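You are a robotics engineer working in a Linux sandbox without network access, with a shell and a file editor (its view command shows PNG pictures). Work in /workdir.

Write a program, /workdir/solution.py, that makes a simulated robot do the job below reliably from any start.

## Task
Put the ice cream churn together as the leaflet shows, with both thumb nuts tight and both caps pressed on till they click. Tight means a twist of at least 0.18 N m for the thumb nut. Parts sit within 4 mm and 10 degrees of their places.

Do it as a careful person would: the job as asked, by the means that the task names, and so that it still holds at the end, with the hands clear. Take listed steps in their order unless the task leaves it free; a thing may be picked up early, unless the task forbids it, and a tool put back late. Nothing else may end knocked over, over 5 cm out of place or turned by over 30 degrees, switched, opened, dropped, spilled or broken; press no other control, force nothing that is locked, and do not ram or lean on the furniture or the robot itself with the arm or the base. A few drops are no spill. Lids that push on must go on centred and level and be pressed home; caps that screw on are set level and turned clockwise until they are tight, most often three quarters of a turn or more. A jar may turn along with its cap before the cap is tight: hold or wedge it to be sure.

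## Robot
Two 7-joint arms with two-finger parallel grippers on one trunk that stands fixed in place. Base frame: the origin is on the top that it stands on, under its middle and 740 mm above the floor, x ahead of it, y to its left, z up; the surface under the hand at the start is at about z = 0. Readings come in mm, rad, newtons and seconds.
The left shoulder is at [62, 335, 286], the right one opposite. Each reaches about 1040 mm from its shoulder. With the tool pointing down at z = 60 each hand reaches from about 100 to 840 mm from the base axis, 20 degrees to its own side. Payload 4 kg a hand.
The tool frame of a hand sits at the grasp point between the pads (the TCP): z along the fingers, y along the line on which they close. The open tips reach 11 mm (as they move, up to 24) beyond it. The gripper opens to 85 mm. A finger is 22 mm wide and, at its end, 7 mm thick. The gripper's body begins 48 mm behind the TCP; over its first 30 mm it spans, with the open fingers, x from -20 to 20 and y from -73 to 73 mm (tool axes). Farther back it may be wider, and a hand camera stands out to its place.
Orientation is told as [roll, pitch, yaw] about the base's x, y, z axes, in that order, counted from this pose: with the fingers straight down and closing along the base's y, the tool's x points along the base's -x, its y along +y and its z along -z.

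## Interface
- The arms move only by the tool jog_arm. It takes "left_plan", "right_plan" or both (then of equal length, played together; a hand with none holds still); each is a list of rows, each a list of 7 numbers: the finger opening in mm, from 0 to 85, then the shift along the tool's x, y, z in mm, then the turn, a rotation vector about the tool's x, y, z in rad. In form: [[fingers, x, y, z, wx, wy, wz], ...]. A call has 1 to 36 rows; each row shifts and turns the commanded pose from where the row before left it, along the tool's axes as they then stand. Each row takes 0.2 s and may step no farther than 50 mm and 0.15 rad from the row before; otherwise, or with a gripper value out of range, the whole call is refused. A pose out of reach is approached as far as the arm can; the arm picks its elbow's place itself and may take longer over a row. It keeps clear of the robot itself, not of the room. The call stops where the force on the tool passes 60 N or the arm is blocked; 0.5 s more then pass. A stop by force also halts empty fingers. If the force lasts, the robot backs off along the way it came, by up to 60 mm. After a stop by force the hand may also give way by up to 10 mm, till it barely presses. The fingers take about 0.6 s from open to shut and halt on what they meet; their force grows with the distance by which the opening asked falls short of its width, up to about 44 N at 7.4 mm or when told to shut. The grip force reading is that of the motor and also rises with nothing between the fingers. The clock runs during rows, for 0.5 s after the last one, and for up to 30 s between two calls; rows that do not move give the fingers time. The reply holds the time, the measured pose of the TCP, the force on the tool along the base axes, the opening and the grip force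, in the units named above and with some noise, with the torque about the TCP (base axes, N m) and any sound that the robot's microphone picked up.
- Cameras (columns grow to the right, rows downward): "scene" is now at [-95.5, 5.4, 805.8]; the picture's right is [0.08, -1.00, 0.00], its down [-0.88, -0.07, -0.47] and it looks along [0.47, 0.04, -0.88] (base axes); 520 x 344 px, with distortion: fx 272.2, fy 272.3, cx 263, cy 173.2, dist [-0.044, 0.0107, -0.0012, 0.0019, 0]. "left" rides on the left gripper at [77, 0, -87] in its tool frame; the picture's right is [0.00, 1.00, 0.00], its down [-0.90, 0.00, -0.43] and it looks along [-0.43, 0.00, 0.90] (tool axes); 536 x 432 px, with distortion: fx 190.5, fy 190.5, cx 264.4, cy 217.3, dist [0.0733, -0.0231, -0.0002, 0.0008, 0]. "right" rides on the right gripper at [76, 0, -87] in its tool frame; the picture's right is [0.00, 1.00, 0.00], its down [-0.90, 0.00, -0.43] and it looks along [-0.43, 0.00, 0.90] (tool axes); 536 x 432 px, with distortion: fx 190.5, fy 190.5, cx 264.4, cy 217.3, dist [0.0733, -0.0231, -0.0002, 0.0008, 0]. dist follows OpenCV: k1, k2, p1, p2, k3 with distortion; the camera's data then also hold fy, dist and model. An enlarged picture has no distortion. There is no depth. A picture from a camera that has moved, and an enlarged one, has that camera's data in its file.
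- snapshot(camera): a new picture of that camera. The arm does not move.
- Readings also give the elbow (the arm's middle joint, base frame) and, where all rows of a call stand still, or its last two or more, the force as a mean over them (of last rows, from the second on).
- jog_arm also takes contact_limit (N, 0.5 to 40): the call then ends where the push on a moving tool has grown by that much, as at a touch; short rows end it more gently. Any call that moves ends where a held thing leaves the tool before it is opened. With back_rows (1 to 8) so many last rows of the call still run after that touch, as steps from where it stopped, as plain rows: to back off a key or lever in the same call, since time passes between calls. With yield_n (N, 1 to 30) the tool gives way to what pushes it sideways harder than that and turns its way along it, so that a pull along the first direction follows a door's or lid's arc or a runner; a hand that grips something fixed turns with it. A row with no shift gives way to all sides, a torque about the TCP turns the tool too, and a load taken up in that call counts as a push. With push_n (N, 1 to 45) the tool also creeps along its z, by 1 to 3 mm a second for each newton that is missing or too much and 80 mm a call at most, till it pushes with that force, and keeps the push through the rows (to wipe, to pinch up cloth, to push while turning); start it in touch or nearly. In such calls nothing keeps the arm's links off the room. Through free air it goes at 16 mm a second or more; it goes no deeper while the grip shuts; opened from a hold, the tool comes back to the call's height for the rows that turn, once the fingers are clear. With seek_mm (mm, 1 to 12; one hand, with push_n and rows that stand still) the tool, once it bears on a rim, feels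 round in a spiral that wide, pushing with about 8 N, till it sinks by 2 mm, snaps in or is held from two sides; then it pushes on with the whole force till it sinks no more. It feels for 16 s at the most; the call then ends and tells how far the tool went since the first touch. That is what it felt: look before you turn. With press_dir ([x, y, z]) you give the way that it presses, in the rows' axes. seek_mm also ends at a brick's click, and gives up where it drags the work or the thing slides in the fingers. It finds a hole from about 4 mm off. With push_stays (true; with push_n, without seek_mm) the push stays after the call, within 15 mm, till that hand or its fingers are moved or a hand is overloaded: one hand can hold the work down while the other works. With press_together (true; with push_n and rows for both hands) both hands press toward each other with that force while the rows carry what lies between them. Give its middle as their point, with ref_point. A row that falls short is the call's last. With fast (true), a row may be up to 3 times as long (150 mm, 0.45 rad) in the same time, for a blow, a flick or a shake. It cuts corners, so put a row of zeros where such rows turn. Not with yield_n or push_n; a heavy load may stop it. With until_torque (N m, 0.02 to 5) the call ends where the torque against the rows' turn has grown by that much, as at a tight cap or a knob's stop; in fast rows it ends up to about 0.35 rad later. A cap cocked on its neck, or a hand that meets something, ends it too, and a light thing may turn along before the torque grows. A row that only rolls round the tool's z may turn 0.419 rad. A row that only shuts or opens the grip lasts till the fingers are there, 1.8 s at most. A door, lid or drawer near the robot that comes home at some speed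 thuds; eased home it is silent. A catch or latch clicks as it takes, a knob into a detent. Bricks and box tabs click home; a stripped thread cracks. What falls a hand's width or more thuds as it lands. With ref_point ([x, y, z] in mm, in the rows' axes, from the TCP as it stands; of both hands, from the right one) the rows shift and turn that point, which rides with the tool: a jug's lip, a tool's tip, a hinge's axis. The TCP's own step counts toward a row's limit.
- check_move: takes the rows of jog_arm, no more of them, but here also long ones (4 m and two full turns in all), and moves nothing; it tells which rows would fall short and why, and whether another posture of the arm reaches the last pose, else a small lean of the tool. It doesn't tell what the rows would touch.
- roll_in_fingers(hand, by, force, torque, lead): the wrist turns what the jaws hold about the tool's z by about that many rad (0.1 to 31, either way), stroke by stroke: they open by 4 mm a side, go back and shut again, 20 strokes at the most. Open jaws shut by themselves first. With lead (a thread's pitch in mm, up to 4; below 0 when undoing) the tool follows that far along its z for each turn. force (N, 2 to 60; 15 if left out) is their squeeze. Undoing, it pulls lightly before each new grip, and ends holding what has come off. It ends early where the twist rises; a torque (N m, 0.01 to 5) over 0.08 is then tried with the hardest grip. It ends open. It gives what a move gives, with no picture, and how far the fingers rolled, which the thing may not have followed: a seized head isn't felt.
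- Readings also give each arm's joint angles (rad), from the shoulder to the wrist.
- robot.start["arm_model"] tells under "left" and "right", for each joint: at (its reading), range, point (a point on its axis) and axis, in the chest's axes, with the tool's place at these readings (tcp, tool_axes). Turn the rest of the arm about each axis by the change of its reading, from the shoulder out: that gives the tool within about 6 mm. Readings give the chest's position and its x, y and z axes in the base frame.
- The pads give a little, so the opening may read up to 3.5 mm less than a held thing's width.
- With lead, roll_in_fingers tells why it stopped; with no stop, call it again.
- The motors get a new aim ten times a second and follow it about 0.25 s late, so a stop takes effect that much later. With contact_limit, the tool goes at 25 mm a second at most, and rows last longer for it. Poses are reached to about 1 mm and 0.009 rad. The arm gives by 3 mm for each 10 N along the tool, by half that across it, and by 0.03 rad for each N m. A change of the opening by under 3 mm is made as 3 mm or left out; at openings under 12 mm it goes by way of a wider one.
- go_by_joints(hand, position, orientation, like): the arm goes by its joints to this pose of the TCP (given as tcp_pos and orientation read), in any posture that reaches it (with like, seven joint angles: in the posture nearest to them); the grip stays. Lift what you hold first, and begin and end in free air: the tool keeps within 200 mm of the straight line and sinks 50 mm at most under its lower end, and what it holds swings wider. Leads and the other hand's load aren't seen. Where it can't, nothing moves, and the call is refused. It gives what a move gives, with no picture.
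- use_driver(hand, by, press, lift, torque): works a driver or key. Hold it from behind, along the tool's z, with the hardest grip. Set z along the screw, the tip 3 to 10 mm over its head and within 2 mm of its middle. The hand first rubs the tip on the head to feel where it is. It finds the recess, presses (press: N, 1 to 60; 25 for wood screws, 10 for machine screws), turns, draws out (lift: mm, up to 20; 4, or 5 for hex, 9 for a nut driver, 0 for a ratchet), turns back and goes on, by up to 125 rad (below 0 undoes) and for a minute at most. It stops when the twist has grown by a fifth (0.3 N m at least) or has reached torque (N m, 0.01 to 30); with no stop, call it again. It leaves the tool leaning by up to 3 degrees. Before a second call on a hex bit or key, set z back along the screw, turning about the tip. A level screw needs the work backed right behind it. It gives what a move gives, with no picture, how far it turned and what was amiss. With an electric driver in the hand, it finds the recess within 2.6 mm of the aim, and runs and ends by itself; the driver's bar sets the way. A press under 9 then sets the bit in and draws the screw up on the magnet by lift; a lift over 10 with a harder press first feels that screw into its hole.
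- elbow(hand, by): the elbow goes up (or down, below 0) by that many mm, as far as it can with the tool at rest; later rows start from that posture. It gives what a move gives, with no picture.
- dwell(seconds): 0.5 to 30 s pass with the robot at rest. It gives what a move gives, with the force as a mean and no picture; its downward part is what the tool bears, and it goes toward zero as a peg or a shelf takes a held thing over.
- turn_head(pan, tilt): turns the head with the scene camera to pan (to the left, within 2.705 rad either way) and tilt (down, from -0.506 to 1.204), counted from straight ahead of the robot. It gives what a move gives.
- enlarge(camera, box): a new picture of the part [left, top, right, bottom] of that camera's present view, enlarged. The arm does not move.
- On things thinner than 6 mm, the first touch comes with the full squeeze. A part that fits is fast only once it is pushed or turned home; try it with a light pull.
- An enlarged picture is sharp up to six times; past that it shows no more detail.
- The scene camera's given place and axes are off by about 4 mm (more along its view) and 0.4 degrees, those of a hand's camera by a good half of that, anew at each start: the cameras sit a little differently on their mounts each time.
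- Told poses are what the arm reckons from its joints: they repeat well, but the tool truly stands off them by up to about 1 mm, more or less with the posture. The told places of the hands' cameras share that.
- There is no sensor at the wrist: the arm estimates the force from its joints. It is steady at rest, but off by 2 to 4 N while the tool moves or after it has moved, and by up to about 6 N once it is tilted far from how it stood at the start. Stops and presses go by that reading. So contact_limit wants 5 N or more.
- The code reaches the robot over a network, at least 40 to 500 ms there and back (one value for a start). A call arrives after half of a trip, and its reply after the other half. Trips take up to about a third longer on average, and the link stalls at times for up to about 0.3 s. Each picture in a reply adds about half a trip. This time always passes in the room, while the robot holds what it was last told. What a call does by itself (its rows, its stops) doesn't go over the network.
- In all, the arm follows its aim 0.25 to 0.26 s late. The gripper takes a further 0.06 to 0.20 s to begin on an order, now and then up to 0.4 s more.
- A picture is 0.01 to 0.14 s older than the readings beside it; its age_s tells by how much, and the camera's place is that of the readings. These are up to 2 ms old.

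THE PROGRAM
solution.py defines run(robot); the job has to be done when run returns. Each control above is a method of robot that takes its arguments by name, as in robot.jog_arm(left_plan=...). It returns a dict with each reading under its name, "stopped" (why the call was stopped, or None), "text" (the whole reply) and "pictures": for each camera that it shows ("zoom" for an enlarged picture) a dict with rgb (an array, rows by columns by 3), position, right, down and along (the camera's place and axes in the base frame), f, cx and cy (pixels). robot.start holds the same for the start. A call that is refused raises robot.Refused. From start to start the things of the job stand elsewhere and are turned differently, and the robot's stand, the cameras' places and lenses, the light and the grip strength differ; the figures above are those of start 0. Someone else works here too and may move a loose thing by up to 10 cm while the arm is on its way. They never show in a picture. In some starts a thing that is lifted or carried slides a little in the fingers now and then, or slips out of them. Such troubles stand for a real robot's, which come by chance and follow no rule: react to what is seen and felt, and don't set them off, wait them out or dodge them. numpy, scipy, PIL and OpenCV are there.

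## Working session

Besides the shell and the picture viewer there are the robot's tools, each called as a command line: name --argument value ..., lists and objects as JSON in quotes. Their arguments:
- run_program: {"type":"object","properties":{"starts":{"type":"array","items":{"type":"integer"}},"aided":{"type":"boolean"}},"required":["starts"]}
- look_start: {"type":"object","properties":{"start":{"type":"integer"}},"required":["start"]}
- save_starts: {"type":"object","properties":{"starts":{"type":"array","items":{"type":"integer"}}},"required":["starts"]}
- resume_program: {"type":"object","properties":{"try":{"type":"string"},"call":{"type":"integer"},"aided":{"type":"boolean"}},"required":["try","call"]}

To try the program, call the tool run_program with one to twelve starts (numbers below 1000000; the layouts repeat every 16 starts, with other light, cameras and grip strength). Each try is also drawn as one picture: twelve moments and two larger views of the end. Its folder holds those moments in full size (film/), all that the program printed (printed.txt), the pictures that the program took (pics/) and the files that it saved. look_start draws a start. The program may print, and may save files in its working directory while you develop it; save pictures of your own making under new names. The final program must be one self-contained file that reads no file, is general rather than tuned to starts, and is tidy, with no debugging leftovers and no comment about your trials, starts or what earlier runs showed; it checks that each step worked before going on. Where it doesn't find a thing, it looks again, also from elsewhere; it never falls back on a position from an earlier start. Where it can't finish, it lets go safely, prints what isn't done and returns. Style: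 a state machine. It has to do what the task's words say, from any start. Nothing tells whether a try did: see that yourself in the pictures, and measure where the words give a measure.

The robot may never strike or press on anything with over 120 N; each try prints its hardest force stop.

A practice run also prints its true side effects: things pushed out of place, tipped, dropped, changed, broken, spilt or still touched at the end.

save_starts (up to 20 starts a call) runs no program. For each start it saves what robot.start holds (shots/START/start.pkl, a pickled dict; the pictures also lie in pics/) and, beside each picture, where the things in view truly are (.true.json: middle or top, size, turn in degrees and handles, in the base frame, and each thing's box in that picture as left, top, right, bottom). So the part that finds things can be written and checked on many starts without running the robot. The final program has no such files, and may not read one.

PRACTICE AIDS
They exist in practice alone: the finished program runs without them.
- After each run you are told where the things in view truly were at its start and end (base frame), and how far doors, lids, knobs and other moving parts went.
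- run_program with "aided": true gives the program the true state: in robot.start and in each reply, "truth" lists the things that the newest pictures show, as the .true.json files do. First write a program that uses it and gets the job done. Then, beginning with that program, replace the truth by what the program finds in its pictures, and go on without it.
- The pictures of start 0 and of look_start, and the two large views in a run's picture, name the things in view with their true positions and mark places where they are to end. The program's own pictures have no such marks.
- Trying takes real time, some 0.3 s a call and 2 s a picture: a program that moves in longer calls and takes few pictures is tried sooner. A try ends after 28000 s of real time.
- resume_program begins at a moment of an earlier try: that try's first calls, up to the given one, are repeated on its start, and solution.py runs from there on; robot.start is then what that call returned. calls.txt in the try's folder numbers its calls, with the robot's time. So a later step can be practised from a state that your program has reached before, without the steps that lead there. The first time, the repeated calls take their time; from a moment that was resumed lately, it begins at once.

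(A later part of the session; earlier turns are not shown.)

```bash
cd /workdir && cat src/a_geom.py src/b_shapes.py
```

```text
"""Put the ice cream churn together as its leaflet shows.

Lengths are in mm and angles in rad. Poses are 4 x 4 matrices. A part's own frame has its origin
in the middle of its underside, z up, and x along its long side.
"""
import re
from functools import lru_cache
from itertools import islice, product

import cv2
import numpy as np
from scipy.ndimage import maximum_filter1d
from scipy.optimize import least_squares
from scipy.spatial.transform import Rotation

UP = np.array([0.0, 0.0, 1.0])
TOOL_DOWN = np.diag([-1.0, 1.0, -1.0, 1.0])
BALL = np.array([way / np.linalg.norm(way) for way in np.array(list(product((-1, 0, 1), repeat=3))) if way.any()])


# ---------------------------------------------------------------------------------- poses

def pose(shift=(0, 0, 0), turn=(0, 0, 0)):
    matrix = np.eye(4)
    matrix[:3, :3] = cv2.Rodrigues(np.array(turn, float))[0]
    matrix[:3, 3] = shift
    return matrix


def upright(x, y, z=0.0, yaw=0.0):
    return pose((x, y, z), (0, 0, yaw))


def inverse(matrix):
    result = np.eye(4)
    result[:3, :3] = matrix[:3, :3].T
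    result[:3, 3] = -matrix[:3, :3].T @ matrix[:3, 3]
    return result


def apply(matrix, points):
    return np.asarray(points, float) @ matrix[:3, :3].T + matrix[:3, 3]


def shifted(matrix, shift):
    result = matrix.copy()
    result[:3, 3] += shift
    return result


def raised(matrix, height):
    return shifted(matrix, UP * height)


def at_height(matrix, z):
    return raised(matrix, z - matrix[2, 3])


def turn_of(matrix):
    return Rotation.from_matrix(matrix[:3, :3]).as_rotvec()


def yaw_of(matrix):
    return np.arctan2(matrix[1, 0], matrix[0, 0])


def lean_of(matrix):
    return np.arccos(min(1.0, abs(matrix[2, 2])))


def wrap(angle, period=2 * np.pi):
    return (angle + period / 2) % period - period / 2


def apart(a, b):
    """The level distance between two poses."""
    return np.linalg.norm(a[:2, 3] - b[:2, 3])


def angle_between(a, b):
    return np.linalg.norm(turn_of(inverse(a) @ b))


def heading(angle):
    return np.array([np.cos(angle), np.sin(angle), 0.0])


def tool_pose(point, facing, lean=0.0):
    """Fingers down at the point, the camera on the side `facing`, leaning away from the camera."""
    return upright(*point, facing + np.pi) @ TOOL_DOWN @ pose(turn=(0, lean, 0))


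def facing_and_lean(tool):
    facing = np.arctan2(-tool[0, 1], tool[1, 1]) + np.pi
    return facing, np.arctan2(tool[:3, 2] @ heading(facing), -tool[2, 2])


def backed_off(tool, distance):
    return tool @ pose(-distance * UP)


# ---------------------------------------------------------------------------------- shapes

class Shape:
    """The edges that a camera can see on a thing, and the convex solids that hide them."""

    def __init__(self):
        self.points, self.tangents, self.flanks, self.solids = [], [], [], []
        self.walls = []

    def ring(self, radius, z, at=(0, 0), span=(0, 2 * np.pi), step=1.2):
        count = int(np.clip(radius * (span[1] - span[0]) / step, 10, 90))
        angle = span[0] + (np.arange(count) + 0.5) * (span[1] - span[0]) / count
        cos, sin = np.cos(angle), np.sin(angle)
        self.points.append(np.c_[at[0] + radius * cos, at[1] + radius * sin, np.full(count, z)])
        self.tangents.append(np.c_[-sin, cos, np.zeros(count)])
        return self

    def line(self, start, end, step=1.2):
        start, end = np.array(start, float), np.array(end, float)
        length = np.linalg.norm(end - start)
        count = int(np.clip(length / step, 3, 24))
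        self.points.append(start + np.outer((np.arange(count) + 1) / (count + 1), end - start))
        self.tangents.append(np.tile((end - start) / length, (count, 1)))
        return self

    def oblong(self, half_x, half_y, z, at=(0, 0), step=1.2):
        corners = [(at[0] + i * half_x, at[1] + j * half_y, z)
                   for i, j in ((-1, -1), (1, -1), (1, 1), (-1, 1))]
        for start, end in zip(corners, corners[1:] + corners[:1]):
            self.line(start, end, step)
        return self

    def uprights(self, half_x, half_y, low, high, at=(0, 0)):
        for i, j in ((-1, -1), (1, -1), (1, 1), (-1, 1)):
            x, y = at[0] + i * half_x, at[1] + j * half_y
            self.line((x, y, low), (x, y, high), 3.0)
        return self

    def box(self, low, high):
        self.solids.append((np.r_[np.eye(3), -np.eye(3)], np.r_[high, np.negative(low)]))
        return self

    def prism(self, corners, low, high):
        corners = np.array(corners, float)
        sides = np.roll(corners, -1, 0) - corners
        normals = np.c_[sides[:, 1], -sides[:, 0]] / np.linalg.norm(sides, axis=1)[:, None]
        self.solids.append((np.r_[np.c_[normals, np.zeros(len(corners))], [UP, -UP]],
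                            np.r_[(normals * corners).sum(1), high, -low]))
        return self

    def turned(self, profile, at=(0, 0), flanks=True):
        """A round body with a convex profile of (radius, z), from the bottom up."""
        angle = np.arange(32) * np.pi / 16
        normals, offsets = [[UP, -UP]], [[profile[-1][1], -profile[0][1]]]
        for (r0, z0), (r1, z1) in zip(profile, profile[1:]):
            slope = (r0 - r1) / (z1 - z0)
            normal = np.c_[np.cos(angle), np.sin(angle), np.full(32, slope)] / np.hypot(1, slope)
            rim = np.c_[at[0] + r0 * np.cos(angle), at[1] + r0 * np.sin(angle), np.full(32, z0)]
            normals.append(normal)
            offsets.append((normal * rim).sum(1))
            if flanks and z1 - z0 > 3:
                self.flanks.append((np.array(at, float), r0, z0, r1, z1))
        self.solids.append((np.concatenate(normals), np.concatenate(offsets)))
        return self

    def wall(self, inner, outer, height):
        """The wall of an open round vessel."""
        self.walls.append((inner, outer, height))
        return self

    def including(self, other, place):
        """Take in the edges of another shape that stands on this one."""
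        self.points += [apply(place, points) for points in other.points]
        self.tangents += [tangents @ place[:3, :3].T for tangents in other.tangents]
        self.flanks += [(apply(place, (*at, 0))[:2], r0, z0 + place[2, 3], r1, z1 + place[2, 3])
                        for at, r0, z0, r1, z1 in other.flanks]
        return self

    def outline(self, eye, screens=(), margin=0.6):
        """Points and tangents of the edges seen from the eye; screens are (shape, pose) in the way."""
        contour = Shape()
        for at, r0, z0, r1, z1 in self.flanks:
            offset = eye[:2] - at
            reach = (r0 + (r1 - r0) * (eye[2] - z0) / (z1 - z0)) / max(np.linalg.norm(offset), 1e-6)
            if abs(reach) < 0.6:
                for sign in (-1, 1):
                    way = heading(np.arctan2(offset[1], offset[0]) + sign * np.arccos(reach))[:2]
                    contour.line((*(at + r0 * way), z0), (*(at + r1 * way), z1), 2.0)
        points = np.concatenate(self.points + contour.points)
        tangents = np.concatenate(self.tangents + contour.tangents)
        seen = ~self.hides(points, eye, -0.2)
        for shape, place in screens:
            back = inverse(place)
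            seen &= ~shape.hides(apply(back, points), apply(back, eye), margin)
        return points[seen], tangents[seen]

    def hides(self, points, eye, margin):
        """Which of the lines from the points to the eye pass through one of the solids."""
        hidden = np.zeros(len(points), bool)
        for normals, offsets in self.solids:
            room = offsets + margin - points @ normals.T
            rate = (eye - points) @ normals.T
            crossing = room / np.where(np.abs(rate) < 1e-9, 1e-9, rate)
            leave = np.where(rate > -1e-9, crossing, 1.0).min(1)
            enter = np.where(rate <= -1e-9, crossing, 0.0).max(1)
            hidden |= np.maximum(enter, 0.0) < np.minimum(leave, 1.0)
        for inner, outer, height in self.walls:
            ways, distances = eye - points, np.linalg.norm(points[:, :2], axis=1)
            radii = np.select([distances < inner - 1, distances > outer + 1], [inner - 1, outer + 1], inner / 2 + outer / 2)
            lengths = np.maximum((ways[:, :2] ** 2).sum(1), 1e-9)
            nearest = -(points[:, :2] * ways[:, :2]).sum(1) / lengths
            halves = np.sqrt(np.maximum(nearest ** 2 - (distances ** 2 - radii ** 2) / lengths, 0))
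            for crossing in (nearest - halves, nearest + halves):
                hidden |= (halves > 0) & (crossing > 0) & (crossing < 1) & (points[:, 2] + crossing * ways[:, 2] < height)
        return hidden


STUD_OFFSET, STUD_TOP, EAR_TOP, TUB_RIM, TUB_FLOOR = 99.0, 162.0, 138.0, 122.0, 12.0
BLADE_OFFSET, BLADE_TOP, BAR_TOP, SHAFT_TOP = 32.0, 80.0, 34.0, 166.0
SOCKET_TOP, PIN_OFFSET, PIN_TOP, CRANK_TOP = 27.0, 66.0, 74.0, 15.0
THREAD_PITCH, THREAD_LENGTH, RACK_TOP = 1.0, 6.0, 22.0
RACK_PLACES = [upright(x, 0, z, np.pi / 2) for x, z in ((0, 0), (105, RACK_TOP), (165, RACK_TOP))]


def ears_shape():
    shape = Shape()
    for sign in (-1, 1):
        stud, ear = (sign * STUD_OFFSET, 0), (sign * 100.25, 0)
        shape.oblong(12.75, 15, EAR_TOP, ear).ring(2.0, STUD_TOP, stud)
        shape.turned([(3, EAR_TOP), (3, STUD_TOP - 1.5), (2, STUD_TOP)], stud)
        shape.box((ear[0] - 12.75, -15, TUB_RIM), (ear[0] + 12.75, 15, EAR_TOP))
    return shape


def tub_shape():
    return ears_shape().ring(78, TUB_RIM).ring(88, TUB_RIM).wall(78, 88, TUB_RIM)


def rack_shape():
    shape = Shape().oblong(130, 30, RACK_TOP, (80, 0)).including(dasher_shape(), RACK_PLACES[0])
    return shape.including(scraper_shape(), RACK_PLACES[1]).including(scraper_shape(), RACK_PLACES[2])


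def can_shape():
    shape = Shape().ring(46.9, 105.6).ring(49.6, 105.6)
    return shape.ring(5.5, SOCKET_TOP, step=1.0).ring(10.3, SOCKET_TOP, step=2.0).wall(47, 50, 105.6)


def dasher_shape():
    shape = Shape().oblong(2.7, 1.2, SHAFT_TOP, step=0.5).oblong(4, 2.5, SHAFT_TOP - 3.1, step=0.8)
    shape.uprights(4, 2.5, 139, SHAFT_TOP - 3.1).box((-4, -2.5, 138), (4, 2.5, SHAFT_TOP - 3.1))
    shape.turned([(5, BAR_TOP), (5, 136)])
    shape.oblong(44, 6, BAR_TOP, step=2.5).box((-44, -6, BAR_TOP - 8), (44, 6, BAR_TOP))
    for sign in (-1, 1):
        x = sign * BLADE_OFFSET
        shape.oblong(3.9, 0.7, BLADE_TOP, (x, 0), 0.8).oblong(5, 2, BLADE_TOP - 4, (x, 0))
        shape.box((x - 5, -2, BAR_TOP), (x + 5, 2, BLADE_TOP - 4))
    return shape


def scraper_shape():
    shape = Shape().oblong(5.4, 2.35, 57, step=0.8).oblong(11, 5.9, 57).oblong(11, 5.5, 0.3, step=0.5)
    return shape.uprights(10.3, 5.95, 0, 57).box((-10.5, -5.4, 0), (10.5, 5.4, 57))


def lid_shape():
    shape = Shape().ring(6.05, 25, step=0.7).ring(14.5, 25).ring(51.9, 9.4, step=4)
    return shape.turned([(15, 11), (15, 25)], flanks=False).turned([(51, 6), (51, 9)], flanks=False)


def bridge_shape():
    shape = Shape().ring(5.9, 9.8)
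    for sign in (-1, 1):
        at = (sign * STUD_OFFSET, 0)
        shape.ring(3.55, 9.8, at).ring(12.9, 9.8, at, (-sign * np.pi / 2, np.pi - sign * np.pi / 2), 2.5)
        for side in (-1, 1):
            shape.line((0, side * 21.2, 9.8), (at[0], side * 12.9, 9.8), 5)
    return shape.prism([(-111, -11), (0, -21), (111, -11), (111, 11), (0, 21), (-111, 11)], 0, 9.8)


def collar_shape():
    shape = Shape().ring(5.45, 8, step=0.7).ring(13, 7.6).ring(13, 0.9)
    return shape.turned([(13, 0), (13, 7.6)])


def nut_shape():
    shape = Shape().ring(3.3, 16, step=0.5).ring(12.15, 16).ring(13.15, 15).ring(13.15, 4.8)
    return shape.turned([(13.15, 4.8), (13.15, 15), (12.15, 16)])


def crank_shape():
    top = CRANK_TOP - 0.1
    shape = Shape().oblong(4.1, 2.6, top, step=0.6).ring(13, top, span=(np.pi / 2, 1.5 * np.pi))
    shape.ring(10, top, (PIN_OFFSET, 0), (-np.pi / 2, np.pi / 2))
    for side in (-1, 1):
        shape.line((0, side * 13, top), (PIN_OFFSET, side * 10, top), 3)
    shape.ring(1.5, PIN_TOP, (PIN_OFFSET, 0))
    shape.turned([(4, top), (4, PIN_TOP - 4), (1.5, PIN_TOP)], (PIN_OFFSET, 0))
    return shape.prism([(-11, -12), (74, -9), (74, 9), (-11, 12)], 0, top)


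def grip_shape():
    shape = Shape().ring(4.5, 50, step=0.6).ring(10.5, 50)
    return shape.turned([(10.5, 0), (12.9, 8), (13.9, 25), (12.9, 42), (10.5, 50)])


def shaft_cap_shape():
    shape = Shape().ring(8.3, 17).ring(11, 10.4).ring(11, 0.9)
    return shape.turned([(11, 0.9), (11, 10.4), (8.3, 17)])


def grip_cap_shape():
    shape = Shape().ring(6.05, 15, step=0.8).ring(8.05, 8.4, step=0.8).ring(8.05, 1, step=0.8)
    return shape.turned([(8.05, 1), (8.05, 8.4), (6.05, 15)])


def fingertip(gap):
    """How far the finger tips reach beyond the TCP at this opening."""
    return np.sqrt(57.15 ** 2 - (gap / 2 - 4.9) ** 2) - 32.6


def gripper_blocks(gap):
    """The corners of boxes that make up a hand, in the tool's frame."""
    tip = fingertip(gap)
    spans = [((-half, half), (sign * (gap / 2 + inner), sign * (gap / 2 + outer)), (low, high))
             for sign in (-1, 1) for inner, outer, half, low, high in
             ((0.6, 7, 11, tip - 37.5, tip), (7, 16, 8, tip - 45, tip - 6), (1, 36, 18, -90, tip - 39))]
    return [np.array(list(product(*span))) for span in spans + [((-20, 20), (-45, 45), (-100, -48))]]


def gripper_shape(gap):
    shape = Shape()
    for corners in gripper_blocks(gap):
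        shape.box(corners.min(0), corners.max(0))
    return shape


def gripper_hull(gap):
    """Points on the outside of a hand, its camera and its wrist, in the tool's frame."""
    tip, points = fingertip(gap), []
    for half, y, z in ((11, gap / 2, tip), (11, gap / 2 + 7, tip), (8, gap / 2 + 15, tip - 7),
                       (14, gap / 2 + 23, tip - 39), (15, gap / 2 + 34, -40), (20, 0, -48), (20, 20, -48),
                       (15, 58 + gap / 6, -57), (15, 63 + gap / 9, -76)):
        points += [(x, sign * y, z) for x in (-half, 0, half) for sign in (-1, 1)]
    for x, half, z in ((-54, 17, -81), (-35, 17, -81), (62, 13, -91), (85, 13, -81), (98, 13, -102),
                       (80, 45, -122), (80, 45, -165)):
        points += [(x, y, z) for y in (-half, 0, half)]
    for radius, z in ((36, -85), (42, -140), (46, -200), (48, -260), (52, -320)):
        points += [radius * heading(angle) + UP * z for angle in np.arange(12) * np.pi / 6]
    return np.array(points, float)
```

```bash
cd /workdir && cat src/c_fit.py src/d_parts.py
```

```text
# ---------------------------------------------------------------------------------- pictures

class View:
    """A picture with its camera's pose. For a hand's camera, `tool` is the pose of that hand."""

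    def __init__(self, picture, tool=None, gap=None, mount=None):
        self.rgb = picture["rgb"]
        self.focal = np.array([picture["f"], picture.get("fy", picture["f"])])
        self.centre = np.array([picture["cx"], picture["cy"]])
        self.distortion = picture.get("dist")
        self.picture = picture
        if tool is None:
            axes = np.c_[picture["right"], picture["down"], picture["along"]]
            self.camera = pose(picture["position"], Rotation.from_matrix(axes).as_rotvec())
        else:
            self.camera = tool @ mount
        self.tool, self.gap = tool, gap
        self.blurred = {}

    def pixels(self, points):
        """Where points, given in the camera's frame, lie in the picture."""
        depth = np.maximum(points[..., 2], 1e-3)
        x, y = points[..., 0] / depth, points[..., 1] / depth
        if self.distortion is not None:
            k1, k2, p1, p2, k3 = self.distortion
            r2 = np.minimum(x * x + y * y, 3.2)
            scale = 1 + r2 * (k1 + r2 * (k2 + r2 * k3))
            x, y = (x * scale + 2 * p1 * x * y + p2 * (r2 + 2 * x * x),
                    y * scale + p1 * (r2 + 2 * y * y) + 2 * p2 * x * y)
        return np.stack([x, y], -1) * self.focal + self.centre

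    def project(self, points):
        return self.pixels(apply(inverse(self.camera), points))

    def covers(self, pixels, border=2):
        height, width = self.rgb.shape[:2]
        return ((pixels[..., 0] > border) & (pixels[..., 0] < width - 1 - border)
                & (pixels[..., 1] > border) & (pixels[..., 1] < height - 1 - border))

    def frame_round(self, points, margin):
        """A box of the picture's own proportions that holds the points and a margin in mm round them."""
        points, size = apply(inverse(self.camera), points), np.array(self.rgb.shape[1::-1], float)
        pixels, margin = self.pixels(points), margin * self.focal[0] / max(points[:, 2].min(), 50)
        low, high = np.clip([pixels.min(0) - margin, pixels.max(0) + margin], 0, size)
        extent = size * np.clip(((high - low) / size).max(), 1 / 6, 1)
        corner = np.clip((low + high - extent) / 2, 0, size - extent)
        return [int(value) for value in (*corner, *(corner + extent))]

    def colours(self, pixels, blur):
        """Lab colours at the pixels, in the picture blurred by so many pixels."""
        blur = round(blur, 1)
        if blur not in self.blurred:
            lab = cv2.cvtColor(self.rgb.astype(np.float32) / 255, cv2.COLOR_RGB2LAB)
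            self.blurred[blur] = cv2.GaussianBlur(lab, (0, 0), blur)
        return sample(self.blurred[blur], pixels)


def sample(image, pixels):
    flat = pixels.reshape(-1, 2).astype(np.float32)
    grid = np.zeros(((len(flat) // 1024 + 1) * 1024, 2), np.float32)
    grid[:len(flat)] = flat
    values = cv2.remap(image, grid.reshape(-1, 1024, 2), None, cv2.INTER_LINEAR,
                       borderMode=cv2.BORDER_REPLICATE)
    values = values.reshape(len(grid), -1)[:len(flat)]
    return values.reshape(*pixels.shape[:-1], values.shape[1])


class Edges:
    """The edges of a shape that one view should show, with their normals in its picture."""

    def __init__(self, shape, place, view, screens=(), camera=None, margin=0.6):
        camera = view.camera if camera is None else camera
        back = inverse(place)
        screens = [(other, back @ where) for other, where in screens]
        if view.tool is not None:
            screens.append((gripper_shape(view.gap), back @ view.tool))
        points, tangents = shape.outline(apply(back, camera[:3, 3]), screens, margin)
        into_camera = inverse(camera) @ place
        pixels = view.pixels(apply(into_camera, points))
        along = view.pixels(apply(into_camera, points + 0.1 * tangents)) - pixels
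        length = np.linalg.norm(along, axis=1)
        self.scale = view.focal[0] / max(np.median(apply(into_camera, points)[:, 2]), 1) if len(points) else 1.0
        keep = view.covers(pixels, 4) & (length > 0.02 * self.scale)
        self.view, self.points, self.pixels = view, points[keep], pixels[keep]
        self.along = along[keep] / length[keep, None]
        self.normals = self.along[:, ::-1] * (1, -1)

    def blur_at(self, place, mark, radius):
        """How many mm a mark on the shape can shift unnoticed, going by the edges near it."""
        close = np.linalg.norm(self.points - mark, axis=1) < radius
        points = apply(place, self.points[close])
        rates = np.array([((self.view.project(points + way) - self.pixels[close]) * self.normals[close]).sum(1)
                          for way in np.eye(3)[:2]])
        return 1 / np.sqrt(np.linalg.eigvalsh(rates @ rates.T)[0] + 0.01)

    def support(self, pixels, blur):
        """How well the picture shows these edges at each of several placings, from 0 to 1."""
        def contrast(way):
            step = way * max(1.0, blur)
            return np.linalg.norm(self.view.colours(pixels + step, blur)
                                  - self.view.colours(pixels - step, blur), axis=-1)
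        across = np.maximum(contrast(self.normals) - contrast(self.along), 0)
        return (across / (across + 5)).sum(-1)

    def offsets(self, reach):
        """For each point, how many pixels away the nearest clear edge lies, and how clear it is."""
        steps = np.arange(-np.ceil(reach) - 2, np.ceil(reach) + 2.1, 0.5)
        across = self.pixels[:, None] + steps[None, :, None] * self.normals[:, None]
        profile = sum(self.view.colours(across + k * self.along[:, None], 0.9) for k in (-1.5, 0, 1.5)) / 3
        slope = np.linalg.norm(profile[:, 4:] - profile[:, :-4], axis=-1)
        before, middle, after = slope[:, :-2], slope[:, 1:-1], slope[:, 2:]
        clarity = middle ** 2 / (middle ** 2 + 9)
        steps = steps[3:-3]
        merit = (middle >= before) * (middle > after) * clarity * np.exp(-0.5 * (steps / (0.7 * reach)) ** 2)
        rows, best = np.arange(len(merit)), merit.argmax(1)
        before, middle, after = before[rows, best], middle[rows, best], after[rows, best]
        fine = 0.25 * (before - after) / np.minimum(before - 2 * middle + after, -1e-6)
        return steps[best] + np.clip(fine, -0.3, 0.3), clarity[rows, best] * (merit[rows, best] > 0)


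def adjust(shape, views, model, spread, screens=(), reaches=(5, 3.5, 2.5, 2, 1.5, 1.5), start=None):
    """Fit the parameters of model(parameters, view) -> (place, camera) to the edges in the views.

    `spread` is the likely size of each parameter. Returns them and the share of edges confirmed,
    taken in the direction in which it is least.
    """
    spread = np.asarray(spread, float)
    values = np.zeros(len(spread)) if start is None else np.array(start, float)
    share = 0.0
    for reach in reaches:
        matrix, vector = np.diag(spread ** -2), -values / spread ** 2
        confirmed, expected = np.zeros((2, 2)), 3 * np.eye(2)
        for view in views:
            place, camera = model(values, view)
            edges = Edges(shape, place, view, screens, camera)
            if len(edges.points) < 6:
                continue
            offsets, clarity = edges.offsets(reach)
            rates = []
            for nudge in np.diag(spread * 1e-2):
                place, camera = model(values + nudge, view)
                moved = view.pixels(apply(inverse(camera) @ place, edges.points))
                rates.append(((moved - edges.pixels) * edges.normals).sum(1) / nudge.sum())
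            rates = np.array(rates).T
            weights = 0.5 * clarity / (1 + (offsets / (0.5 * reach)) ** 2)
            matrix = matrix + rates.T @ (rates * weights[:, None])
            vector = vector + rates.T @ (weights * offsets)
            confirmed += edges.normals.T * (clarity * (np.abs(offsets) < 1.2)) @ edges.normals
            expected += edges.normals.T @ edges.normals
        values = values + np.linalg.solve(matrix, vector)
        share = np.linalg.eigvals(np.linalg.solve(expected, confirmed)).real.min()
    return values, share


def scan(shape, views, place, candidates, step, screens=()):
    """How well the views show the shape at each of many poses that lie `step` mm apart around `place`."""
    total = np.zeros(len(candidates))
    for view in views:
        edges = Edges(shape, place, view, screens)
        if len(edges.points) < 6:
            continue
        blur = float(np.clip(0.5 * step * edges.scale, 0.9, 6))
        for first in range(0, len(candidates), 500):
            into_camera = inverse(view.camera) @ candidates[first:first + 500]
            points = edges.points @ into_camera[:, :3, :3].transpose(0, 2, 1) + into_camera[:, None, :3, 3]
            total[first:first + 500] += edges.support(view.pixels(points), blur) - 0.25 * len(edges.points)
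    return total


def spaced(extent, step):
    return np.arange(-int(extent / step), int(extent / step) + 1) * step


def spread_out(places, extent, step):
    """Each of the poses, shifted over a level square."""
    shifts = np.zeros((len(spaced(extent, step)) ** 2, 4, 4))
    shifts[:, :2, 3] = np.stack(np.meshgrid(spaced(extent, step), spaced(extent, step)), -1).reshape(-1, 2)
    return (np.asarray(places)[:, None] + shifts).reshape(-1, 4, 4)


def peaks(places, scores, count, distance):
    """The indices of the best poses that lie at least so far apart."""
    scores, picked = scores.copy(), []
    while len(picked) < count and scores.max(initial=-np.inf) > -np.inf:
        picked.append(scores.argmax())
        scores[np.linalg.norm(places[:, :2, 3] - places[picked[-1], :2, 3], axis=1) < distance] = -np.inf
    return picked


def level_search(shape, views, foot, lie, extent, swing=0.0, screens=(), count=3, cells=8):
    """The likeliest feet of a shape within `extent` mm and `swing` rad of one, keeping its height."""
    size = np.sqrt((apply(lie, np.concatenate(shape.points))[:, :2] ** 2).sum(1).mean())
    step = max(extent / cells, 0.4)
    feet = spread_out([foot @ upright(0, 0, 0, yaw) for yaw in spaced(swing, step / size)], extent, step)
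    feet = feet[peaks(feet, scan(shape, views, foot @ lie, feet @ lie, step, screens), count, 2 * step)]
    if step <= 0.4:
        return list(feet)
    return [level_search(shape, views, foot, lie, 1.6 * step, min(swing, 1.6 * step / size), screens, 1, 4)[0]
            for foot in feet]


def nudged(place, values, pivot):
    """A pose shifted along and turned about the axes of the frame `pivot`."""
    return pivot @ pose(values[:3], values[3:]) @ inverse(pivot) @ place


def settle_on_edges(shape, views, place, spread, screens=(), pivot=None):
    """Refine a pose. `spread` tells how far it may shift along and turn about the pivot's axes."""
    pivot = place if pivot is None else pivot
    values, share = adjust(shape, views, lambda values, view: (nudged(place, values, pivot), view.camera),
                           spread, screens)
    return nudged(place, values, pivot), share


def slide_search(shape, view, place, pivot, swing, screens):
    """Search for a shape that may have slid and swung between pads that close along the pivot's y."""
    for extent, step, swing, turn in ((10, 1.25, swing, 0.04), (2, 0.5, 0.12, 0.015)):
        turns = [nudged(place, (0, 0, 0, 0, pitch, 0), pivot) for pitch in spaced(swing, turn)]
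        candidates = np.array([shifted(turned, pivot[:3, :3] @ (x, 0, z)) for turned in turns
                               for x in spaced(extent, step) for z in spaced(extent, step)])
        place = candidates[scan(shape, [view], place, candidates, step, screens).argmax()]
    return place


# ---------------------------------------------------------------------------------- parts

ROUND = np.pi / 12
TALL, LEAFLET_TOP, MAST = 2000.0, 265.0, (-10.0, 0.0)
LEAST_LEAN, MOST_LEAN = -0.88, 1.06

# Colours against the table's: the logs of brightness, red / green and blue / green, and how much
# the brightness counts.
RED, BLUE, BRASS = (-0.25, 0.65, 0.18, 0.15), (-0.2, -0.53, 0.69, 0.15), (-0.1, 0.0, -0.42, 0.08)
STEEL, WHITE, BLACK = (0.2, -0.23, 0.26, 0.04), (0.48, -0.2, 0.23, 0.15), (-0.6, -0.22, 0.26, 0.2)
WALNUT, BEECH = (-0.43, 0.19, -0.18, 0.2), (0.33, -0.1, 0.04, 0.2)


class Hold:
    """A way to pinch a part: the tool's pose in the part's frame, how wide the part is there, how
    far it reaches up between the fingers, and the middle of the pinch in the tool's frame."""

    def __init__(self, tool, width, depth, middle):
        self.tool, self.width, self.depth, self.middle = tool, width, depth, middle
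        self.opening = max(width + 12.0, 22.0)


class Rest:
    """One way in which a part lies still.

    `lie` is the part's pose in a level frame under it, its foot. It looks the same when the foot
    turns by `period`. Fingers that close along the foot's y take it `width` apart at `pinches`.
    """

    def __init__(self, lie, period, width=0, pinches=(), tips_into=None):
        self.lie, self.period, self.width, self.pinches, self.tips_into = lie, period, width, pinches, tips_into

    def turns(self, foot):
        """The part's poses on this foot that cannot be told apart."""
        return [turned @ self.lie for turned in turns_of(foot, self.period)]

    def foot_of(self, place):
        return place @ inverse(self.lie)


def on_side(height, middle, width, pinches, spin=0.0, period=2 * np.pi):
    """The rest of a part that is spun about its axis and then laid down with its top toward +x."""
    lie = pose(UP * height, (0, np.pi / 2, 0)) @ upright(0, 0, 0, spin) @ pose(np.negative(middle))
    return [Rest(lie, period, width, pinches)]


def on_side_or_head(radius, height, pinch):
    side, = on_side(radius, UP * height / 2, 2 * radius, [UP * pinch])
    return [side, Rest(pose(UP * height, (0, np.pi, 0)), ROUND, 2 * radius, [UP * pinch], side)]


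class Kind:
    """What is known beforehand about one sort of thing.

    `shape` holds its sharp edges, `rough` also those that only serve to tell it from afar.
    `discs` (x, y, radius, top) cover its bulk. It looks the same after a turn by `period`.
    While it stands, the fingers take it `width` apart, with their tips `tips` above its underside
    and `depth` below the top of what they pinch. `spots` are the ways to take it so: (x, y, the
    side that the hand's camera is on). `toppled` are its other rests.
    """

    def __init__(self, name, shape, colour, discs, period, width=0, tips=0, depth=0, spots=((0, 0, 0),),
                 toppled=(), rough=None):
        self.name, self.shape, self.rough, self.colour = name, shape, rough or shape, colour
        self.discs = np.array(discs, float)
        self.width, self.tips, self.depth, self.spots = width, tips, depth, spots
        self.standing = Rest(np.eye(4), period)
        self.rests = [self.standing, *toppled]
        self.height = self.discs[:, 3].max()
        rims = np.array([(x, y, top) + radius * heading(angle) for x, y, radius, top in self.discs
                         for angle in np.arange(12) * np.pi / 6])
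        self.corners = np.concatenate([rims, rims * (1, 1, 0), self.discs[:, :3] * (1, 1, 0)])
        self.compact = np.ptp(self.corners, axis=0).max() < 30

    def standing_holds(self, lean):
        """The holds on the standing part with the tool at this lean."""
        sideways, tip = 7 * np.clip(lean / 0.3, -1, 1), fingertip(self.width)
        height = self.tips + 11 * abs(np.sin(lean))
        holds = [Hold(backed_off(tool_pose((x, y, height) + sideways * heading(facing), facing, lean), tip),
                      self.width, self.depth, UP * (tip - self.depth / 2)) for x, y, facing in self.spots]
        taller = self.discs[self.discs[:, 3] > self.tips + self.depth + 2]
        return [hold for hold in holds if clearance(apply(hold.tool, gripper_hull(hold.opening)), taller) > 3]

    @lru_cache(maxsize=None)
    def holds(self, source, target):
        """(effort, hold) of the holds that pick the part up from one rest and put it down in another."""
        if source is self.standing:
            leans = LEANS[:1] if self in (CAN, SCRAPER, NUT) else LEANS
            return [(10 * abs(lean), hold) for lean in leans for hold in self.standing_holds(lean)]
        holds = []
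        for pinch, facing, lean in product(source.pinches, (0, np.pi), np.arange(-5, 7) * np.pi / 18):
            tool = inverse(source.lie) @ tool_pose(apply(source.lie, pinch), facing, lean)
            last_lean = facing_and_lean(target.lie @ tool)[1]
            if LEAST_LEAN < last_lean < MOST_LEAN:
                holds.append((3 * (lean ** 2 + last_lean ** 2), deepest_hold(tool, source, target)))
        return sorted(holds, key=lambda hold: hold[0])


def deepest_hold(tool, source, target):
    """The hold whose pads best cover the tool's point while their corners stay above the table."""
    def merit(tip):
        corners = apply(tool, [tip + (11, 0, 0), tip - (11, 0, 0)])
        drop = max(0.0, 0.5 - apply(target.lie, corners)[:, 2].min())
        if apply(source.lie, corners)[:, 2].min() < 0.5 or drop > 5:
            return -np.inf
        return min(tip[2], 11 - abs(tip[0])) + 0.1 * tip[2] - 0.4 * drop

    tip = max((np.array([x, 0, z]) for x in np.arange(-9, 9.1, 1) for z in np.arange(-3, 13, 0.5)), key=merit)
    middle = UP * fingertip(source.width) - tip
    return Hold(tool @ pose(-middle), source.width, tip[2] + 22, middle)


def leaflet_point(x, z):
    return x, z / 1.8 - 96, z


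LEANS = (0.0, 0.2, -0.2, 0.4, -0.4, 0.6, -0.6)
LEAFLET = Kind("leaflet", None, WHITE, [(x, y, 8.5, min(LEAFLET_TOP, 1.8 * (y + 106)))
                                        for x in np.linspace(-204, 204, 35) for y in np.linspace(-90, 90, 16)],
               2 * np.pi)
RACK = Kind("rack", rack_shape(), BEECH, [(x, y, 12, RACK_TOP) for x in np.linspace(-41, 201, 17) for y in (-20, 0, 20)]
            + [(*place[:2, 3], 4, 68) for place in RACK_PLACES[1:]], 2 * np.pi)
TUB = Kind("tub", ears_shape(), RED, [(0, 0, 89, TUB_RIM)] + [
    disc for x in (-100, 100) for disc in ((x, 0, 19, EAR_TOP), (x, 0, 5, STUD_TOP))], np.pi, rough=tub_shape())
CAN = Kind("cream can", can_shape(), STEEL, [(0, 0, 50, 106)], ROUND, 4, 82, 24, [(0, -48, 0), (0, 48, 0)],
           on_side(50, (0, 0, 53), 4, [(0, -48, 96), (0, 48, 96)]))
DASHER = Kind("dasher", dasher_shape(), STEEL, [(0, 0, 5, SHAFT_TOP)] + [
    disc for x in (-1, 1) for disc in ((x * 32, 0, 6, 80), (x * 37, 0, 9, 34), (x * 18, 0, 9, 34))],
    np.pi, 5, 140, 26, toppled=on_side(5.6, (0, 0, 70), 10, [(0, 0, 126)], np.pi / 2))
SCRAPER = Kind("scraper", scraper_shape(), BEECH, [(-5, 0, 8, 57), (5, 0, 8, 57)], np.pi, 12, 42, 15, [(-2, 0, 0)],
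               on_side(6, (0, 0, 28.5), 22, [(0, 0, 38)], np.pi / 2, np.pi)
               + on_side(11, (0, 0, 28.5), 12, [(0, 0, 38)], 0, np.pi))
LID = Kind("lid", lid_shape(), STEEL, [(0, 0, 52, 10), (0, 0, 15, 25)], ROUND, 30, 12.5, 12.5)
BRIDGE = Kind("bridge", bridge_shape(), RED, [(x, 0, 21.5 - 0.08 * abs(x), 10) for x in np.linspace(-99, 99, 13)],
              np.pi, 42, 0.3, 9.7)
COLLAR = Kind("collar", collar_shape(), WHITE, [(0, 0, 13, 8)], ROUND, 26, 0.2, 7.8,
              toppled=on_side(13, (0, 0, 4), 26, [(0, 0, 6)], 0, np.pi))
NUT = Kind("thumb nut", nut_shape(), BRASS, [(0, 0, 13, 16)], ROUND, 26, 3, 13, toppled=on_side_or_head(13, 16, 11))
CRANK = Kind("crank arm", crank_shape(), RED, [(x, 0, 13 - x / 22, CRANK_TOP) for x in (0, 17, 33, 50, 66)]
             + [(PIN_OFFSET, 0, 4, PIN_TOP)], 2 * np.pi, 25, 1.5, 13.5,
             [(x, 0, facing) for x in (4, 19, 34) for facing in (0, np.pi)],
             on_side(11.5, (33, 0, 15), 8, [(PIN_OFFSET, 0, 46)], 1.525)
             + on_side(11.5, (33, 0, 15), 8, [(PIN_OFFSET, 0, 46)], -1.525))
SHAFT_CAP = Kind("shaft cap", shaft_cap_shape(), BLACK, [(0, 0, 11, 18)], ROUND, 22, 0.5, 17.5,
                 toppled=on_side_or_head(11, 17.5, 7.5))
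GRIP = Kind("crank grip", grip_shape(), WALNUT, [(0, 0, 14, 50)], ROUND, 28, 14, 36,
            toppled=on_side(14, (0, 0, 25), 28, [(0, 0, 25)], 0, np.pi))
GRIP_CAP = Kind("grip cap", grip_cap_shape(), BLUE, [(0, 0, 8, 16)], ROUND, 16, 0.4, 15.6,
                toppled=on_side_or_head(8, 15.5, 6))


class Part:
    """One thing on the table, where it was last seen and how it lay. `upset` says that it has been
    dropped or put down, so that it may have toppled."""

    def __init__(self, kind, place, rest=None):
        self.kind, self.place, self.rest = kind, place, rest or kind.standing
        self.fitted, self.held, self.upset = kind is TUB, False, False

    def corners(self):
        return apply(self.place, self.kind.corners)

    def discs(self):
        discs = self.kind.discs
        if self.rest is self.kind.standing:
            tops = apply(self.place, discs[:, [0, 1, 3]])
            return np.c_[tops[:, :2], discs[:, 2], tops[:, 2]]
        middles = np.array([(*apply(self.place, (x, y, z)), radius) for x, y, radius, top in discs
                            for z in np.linspace(0, top, int(top / radius) + 2)])
        return np.c_[middles[:, [0, 1, 3]], middles[:, 2] + middles[:, 3] * np.sin(lean_of(self.place))]


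def turns_of(place, period):
    return [place @ upright(0, 0, 0, yaw) for yaw in np.arange(0, 2 * np.pi - 1e-6, period)]


def between_pads(in_hand, hold):
    """A part's pose in the tool's frame, once the closing fingers have centred and squared it."""
    centred = inverse(hold.tool)
    centred[[0, 2], 3] = in_hand[[0, 2], 3]
    return centred


def near(discs, points, within):
    """Those discs that may lie within so many mm of the points."""
    low, high = points[:, :2].min(0), points[:, :2].max(0)
    return discs[np.linalg.norm(discs[:, :2] - np.clip(discs[:, :2], low, high), axis=1) < discs[:, 2] + within]


def level_gaps(points, discs):
    return np.hypot(points[:, :1] - discs[:, 0], points[:, 1:2] - discs[:, 1]) - discs[:, 2]


def clearance(points, discs):
    """How far the points stay beside or above the discs, up to 60 mm."""
    discs = near(discs, points, 60)
    return np.maximum(level_gaps(points, discs), points[:, 2:] - discs[:, 3]).min(initial=60)


def headroom(points, discs, beside):
    """How far the points stay above the table and above those discs that they come near."""
    discs = near(discs, points, beside)
    close = level_gaps(points, discs) < np.where(discs[:, 3] < TALL, beside, 0)
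    return (points[:, 2] - np.where(close, discs[:, 3], 0.0).max(1, initial=0)).min()
```

```bash
cd /workdir && cat src/e_find.py
```

```text
# ---------------------------------------------------------------------------------- finding things

def tints(rgb):
    """The logs of brightness, red / green and blue / green."""
    logs = np.log(rgb.astype(np.float32) + 8)
    return np.stack([logs.mean(-1), logs[..., 0] - logs[..., 1], logs[..., 2] - logs[..., 1]], -1)


def wood_tint(view, points):
    """The tint of the table's wood, from points of which most lie on it."""
    pixels = view.project(points)
    found = tints(sample(view.rgb, pixels[view.covers(pixels)]))
    return np.median(found[found[:, 1] >= np.median(found[:, 1])], axis=0) if len(found) else np.zeros(3)


def level_grid(half_x, half_y, step):
    x, y = np.meshgrid(spaced(half_x, step), spaced(half_y, step))
    return np.c_[x.ravel(), y.ravel(), np.zeros(x.size)]


class Table:
    """The outline of the table's top, from pictures taken above the robot's stand."""

    def __init__(self, views):
        points, step = level_grid(1300, 1300, 8), 8
        wooden = np.zeros(len(points), bool)
        for view in views:
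            pixels = view.project(points)
            tint = tints(sample(cv2.blur(view.rgb, (3, 3)), pixels)) - wood_tint(view, level_grid(250, 250, 10))
            wooden |= view.covers(pixels) & (tint[:, 1] > -0.16) & (tint[:, 2] < 0.06)
        side = int(np.sqrt(len(points)))
        solid = cv2.morphologyEx(wooden.reshape(side, side).astype(np.uint8), cv2.MORPH_OPEN, np.ones((3, 3)))
        _, labels, sizes, _ = cv2.connectedComponentsWithStats(solid)
        points = points[labels.ravel() == 1 + sizes[1:, cv2.CC_STAT_AREA].argmax()]
        points = points + np.random.default_rng(0).uniform(-step / 2, step / 2, points.shape) * (1, 1, 0)
        bins = spaced(1900, step)

        def profiles(yaw):
            return [np.histogram(points @ heading(yaw + turn), bins)[0] for turn in (0, np.pi / 2)]

        yaw = max(np.arange(0, np.pi / 2, 0.01),
                  key=lambda yaw: sum(((counts[2:] - counts[:-2]) ** 2).sum() for counts in profiles(yaw)))
        ends = np.array([bins[np.flatnonzero(counts > 0.3 * counts.max())[[0, -1]] + (0, 1)]
                         for counts in profiles(yaw)])
        self.frame, self.half = upright(0, 0, 0, yaw) @ pose((*ends.mean(1), 0)), np.ptp(ends, axis=1) / 2

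    def grid(self, step, margin=0.0):
        """Points all over the top that lie at least `margin` mm from its edge."""
        return apply(self.frame, level_grid(*(self.half - margin), step))

    def inside(self, points):
        """How far from the edge the points lie over the top."""
        return (self.half - np.abs(apply(inverse(self.frame), points)[..., :2])).min(-1)


def pattern(kind, rest):
    """Points in the foot's frame at which a thing shows its colour, and points round it that do not."""
    if kind is LEAFLET:
        paper = [leaflet_point(x, z) for x in (-200, -102, 0, 102, 200) for z in (6, 45, 80, 120, 160, 200, 235)]
        drawings = [leaflet_point(x, z) for x in (-152, -51, 51, 152) for z in (38, 112, 186)]
        table = [(x, -114, 0) for x in np.linspace(-200, 200, 12)]
        beside = [leaflet_point(x, z) for x in (-226, 226) for z in (0, 30, 60, 90)]
        return np.array(paper), np.array(drawings + table + beside)
    if kind is TUB:
        ears = np.array([(x, 0, 135) for x in (-100, 100)])
        return tuple(np.array([ear + size * heading(k * np.pi / 3) for ear in ears for k in range(6)])
                     for size in (8, 32))
    if kind is CAN and rest is CAN.standing:
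        return tuple(np.array([UP * CAN.height + size * heading(k * np.pi / 12) for k in range(24)]) for size in (40, 62))
    discs = kind.discs[kind.discs[:, 2] > 4]
    inside = apply(rest.lie, [(x, y, top * share) + 0.65 * radius * heading(np.pi * (k / 2 + share))
                              for x, y, radius, top in discs for share in (0.45, 0.7, 0.95) for k in range(4)])
    corners = apply(rest.lie, kind.corners)
    low = corners[corners[:, 2] <= inside[:, 2].max() + 10]
    margin = 5 + 0.25 * inside[:, 2].max()
    ring = cv2.convexHull(np.float32([point + margin * heading(k * np.pi / 4)[:2] for point in low[:, :2]
                                      for k in range(8)]))[:, 0]
    ring = np.r_[ring, ring[:1]]
    length = np.r_[0, np.linalg.norm(np.diff(ring, axis=0), axis=1).cumsum()]
    along = np.linspace(0, length[-1], 20, endpoint=False)
    outside = np.c_[np.interp(along, length, ring[:, 0]), np.interp(along, length, ring[:, 1]),
                    np.full(20, inside[:, 2].mean())]
    return inside[np.linspace(0, len(inside) - 1, 24).astype(int)], outside


class Sight:
    """A whole picture of the table, in which things are told by their colours.

    `zoom(points, margin)` takes an enlarged picture with the same camera.
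    """

    def __init__(self, view, zoom, table, robot_bodies):
        self.view, self.zoom, self.table = view, zoom, table
        self.wood = wood_tint(view, table.grid(15, 40))
        self.tints = tints(cv2.GaussianBlur(view.rgb, (0, 0), 0.6)) - self.wood
        self.robot_mask = self.mask(robot_bodies)

    def mask(self, bodies):
        """A picture that is 0 where one of the convex bodies shows, and 1 elsewhere."""
        mask = np.ones(self.view.rgb.shape[:2], np.float32)
        for points in bodies:
            points = apply(inverse(self.view.camera), points)
            pixels = self.view.pixels(points[points[:, 2] > 20]).clip(-3000, 3000)
            if len(pixels) > 2:
                cv2.fillConvexPoly(mask, cv2.convexHull(pixels.round().astype(np.int32)), 0)
        return mask

    def likeness(self, colour):
        """How far each pixel has gone from the table's colour to this one, from 0 to 1."""
        weights = np.float32([colour[3], 1, 1])
        tint, aim = self.tints * weights, np.float32(colour[:3]) * weights
        share = tint @ aim / (aim @ aim)
        aside = np.linalg.norm(tint - share[..., None] * aim, axis=-1)
        return share.clip(0, 1) * np.exp(-0.5 * (aside / (0.04 + 0.2 * np.linalg.norm(aim))) ** 2)

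    def read(self, image, points):
        pixels = self.view.project(points)
        return sample(image, pixels)[..., 0] * self.view.covers(pixels)

    def scores(self, images, points, feet):
        """How well a pattern stands out on each of the feet, from -1 to 1."""
        means = [np.concatenate([self.read(image, marks @ some[:, :3, :3].transpose(0, 2, 1) + some[:, None, :3, 3])
                                 .mean(1) for some in np.array_split(feet, len(feet) // 5000 + 1)])
                 for image, marks in zip(images, points)]
        return means[0] - 0.8 * means[1]

    def likely_feet(self, kind, rest, known, count):
        """(score, foot) of the places that look most like the thing and not like a known one."""
        alike, points = self.likeness(kind.colour), pattern(kind, rest)
        images = alike * self.robot_mask * self.mask(part.corners() for part in known), alike
        size = np.linalg.norm(points[0][:, :2], axis=1).max()
        step = float(np.clip(size / 8, 3, 6))
        grid, feet = self.table.grid(step, -20), []
        for yaw in np.arange(0, rest.period - 1e-6, max(2 * step / size, ROUND / 3)):
            probes = apply(upright(0, 0, 0, yaw), points[0][::6])
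            kept = grid[self.read(images[0], grid[:, None] + probes).mean(1) > 0.25]
            feet.append(np.tile(upright(0, 0, 0, yaw), (len(kept), 1, 1)))
            feet[-1][:, :3, 3] = kept
        feet = np.concatenate(feet)
        scores = self.scores(images, points, feet) if len(feet) else np.zeros(0)
        return [(scores[k], feet[k]) for k in peaks(feet, scores, count, np.clip(size, 20, 100)) if scores[k] > 0.15]

    def recognise(self, kind, rests, known, hints=()):
        """The part of this kind that shows clearest when enlarged, or None.

        `hints` are places where it may stand that its colour would not give away.
        """
        likely = [(1, kind.standing, foot) for foot in hints] + [
            (score, rest, foot) for rest in rests for score, foot in self.likely_feet(kind, rest, known, 3)]
        best, least_share, tried = None, 0.45 if kind in (TUB, RACK) else 0.55, []
        for _, rest, foot in sorted(likely, key=lambda found: -found[0]):
            part = Part(kind, foot @ rest.lie, rest)
            middle = self.view.project(part.corners().mean(0))
            if self.view.covers(middle) and not (kind.compact and any(apart(foot, other) < 12 for other in tried)):
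                tried.append(foot)
                part, share = tell_rest(part, self.zoom(part.corners(), 20), rests if kind.compact else [rest])
                if share > least_share:
                    best, least_share = part, share
        return best


def tell_rest(part, view, rests, screens=()):
    """The part near this one, in one of the rests, that the view shows best, and the share of its edges that show."""
    kind, foot, fits = part.kind, part.rest.foot_of(part.place), []
    middle = part.corners().mean(0)
    for rest in rests:
        size = np.linalg.norm(apply(rest.lie, kind.corners)[:, :2], axis=1).max()
        if rest is part.rest and not kind.compact:
            feet = turns_of(foot, np.pi if rest is not kind.standing and rest.period > np.pi else 2 * np.pi)
        else:
            offset = apply(rest.lie, kind.corners).mean(0)
            sight_line = middle - view.camera[:3, 3]
            centre = middle + sight_line * (foot[2, 3] + offset[2] - middle[2]) / sight_line[2]
            feet = [upright(*centre, yaw) @ pose(-offset) for yaw in np.arange(0, rest.period - 0.01, 0.5)]
        for start in feet:
            place, share = fit_rest(kind.rough, rest, [view], start, np.clip(size / 2, 10, 24),
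                                    np.clip(20 / size, 0.1, 0.3), screens, 3 if kind in (TUB, RACK) else 0.5)
            fits.append((Part(kind, at_height(place, (start @ rest.lie)[2, 3]), rest), share))
    return max(fits, key=lambda fit: fit[1])


def find_leaflet(sights, table):
    """The leaflet's pose: where the pattern of its paper and drawings shows best."""
    points = pattern(LEAFLET, LEAFLET.standing)
    likenesses = [(sight, sight.likeness(LEAFLET.colour)) for sight in sights]

    def best(feet, blur):
        scores = sum(sight.scores([cv2.GaussianBlur(alike * mask + (1 - mask) * 0.5, (0, 0), blur)] * 2, points, feet)
                     for sight, alike in likenesses for mask in [sight.robot_mask])
        return [(scores[k], feet[k]) for k in peaks(feet, scores, 4, 40)]

    feet = np.array([upright(*point, yaw) for point in table.grid(20, 70) for yaw in np.arange(0, 6.28, 0.1)])
    refined = [best(spread_out([foot @ upright(0, 0, 0, yaw) for yaw in spaced(0.12, 0.02)], 28, 4), 0.8)[0]
               for _, foot in best(feet, 2.5)]
    return max(refined, key=lambda found: found[0])[1]


def fit_rest(shape, rest, views, foot, extent, swing, screens=(), rise=0.1, sway=1e-4):
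    """The pose near a foot that best explains the edges in the views, and the share of edges that show.

    It is sought within `extent` mm and `swing` rad, and may `rise` and `sway` by about so much.
    """
    swing = 0 if rest.period == ROUND else swing
    spread = (1, 1, rise, sway, sway, 0.03 if swing else 1e-4)
    return max((settle_on_edges(shape, views, found @ rest.lie, spread, screens, found)
                for found in level_search(shape, views, foot, rest.lie, extent, swing, screens)),
               key=lambda fit: fit[1])


class Bench:
    """What is known about the table and the things on it."""

    def __init__(self):
        self.table, self.parts = None, []
        self.fixtures = [(0, 0, 57, 110), (*MAST, 44, TALL)]

    def the(self, kind):
        return next(part for part in self.parts if part.kind is kind)

    def discs(self, left_out=None):
        return np.concatenate([self.fixtures] + [part.discs() for part in self.parts
                                                 if part is not left_out and not part.held])

    def discs_round(self, part, foot):
        """The discs that a hand must keep off where a part has this foot: not those of its support."""
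        discs = self.discs(part)
        if foot[2, 3] < 5:
            return discs
        entered = level_gaps(foot[None, :3, 3], discs)[0] < -10
        return discs[(discs[:, 3] > foot[2, 3] + part.kind.tips + 3) & ~entered]

    def screens(self, part):
        """The fitted parts that may hide this one."""
        return [(other.kind.rough, other.place) for other in self.parts if other is not part and other.fitted]

    def shift_churn(self, before):
        """Move the fitted parts along with the tub, which was at the pose `before`."""
        tub = self.the(TUB)
        tub.place = min(turns_of(tub.place, np.pi), key=lambda place: angle_between(place, before))
        for part in self.parts:
            if part.fitted and part is not tub:
                part.place = tub.place @ inverse(before) @ part.place

    def drop_risk(self, points):
        """How much of a way lies where a falling part would be lost: near the edge or over the tub."""
        over_tub = level_gaps(points, self.the(TUB).discs()[:1])[:, 0] < 15
        return (np.clip(1 - self.table.inside(points) / 80, 0, 2) + over_tub).sum()

    def free_spots(self, part, count):
        """Points well apart and with room all round to put the part down on, the best first."""
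        points = self.table.grid(25, 80)
        room = level_gaps(points, self.discs(part)).min(1) - np.linalg.norm(part.kind.corners[:, :2], axis=1).max()
        feet = np.array([upright(*point) for point in points[room > 20]])
        merits = np.minimum(room[room > 20], 80) - np.linalg.norm(feet[:, :2, 3] - part.place[:2, 3], axis=1) / 6
        return feet[peaks(feet, merits, count, 70)]
```

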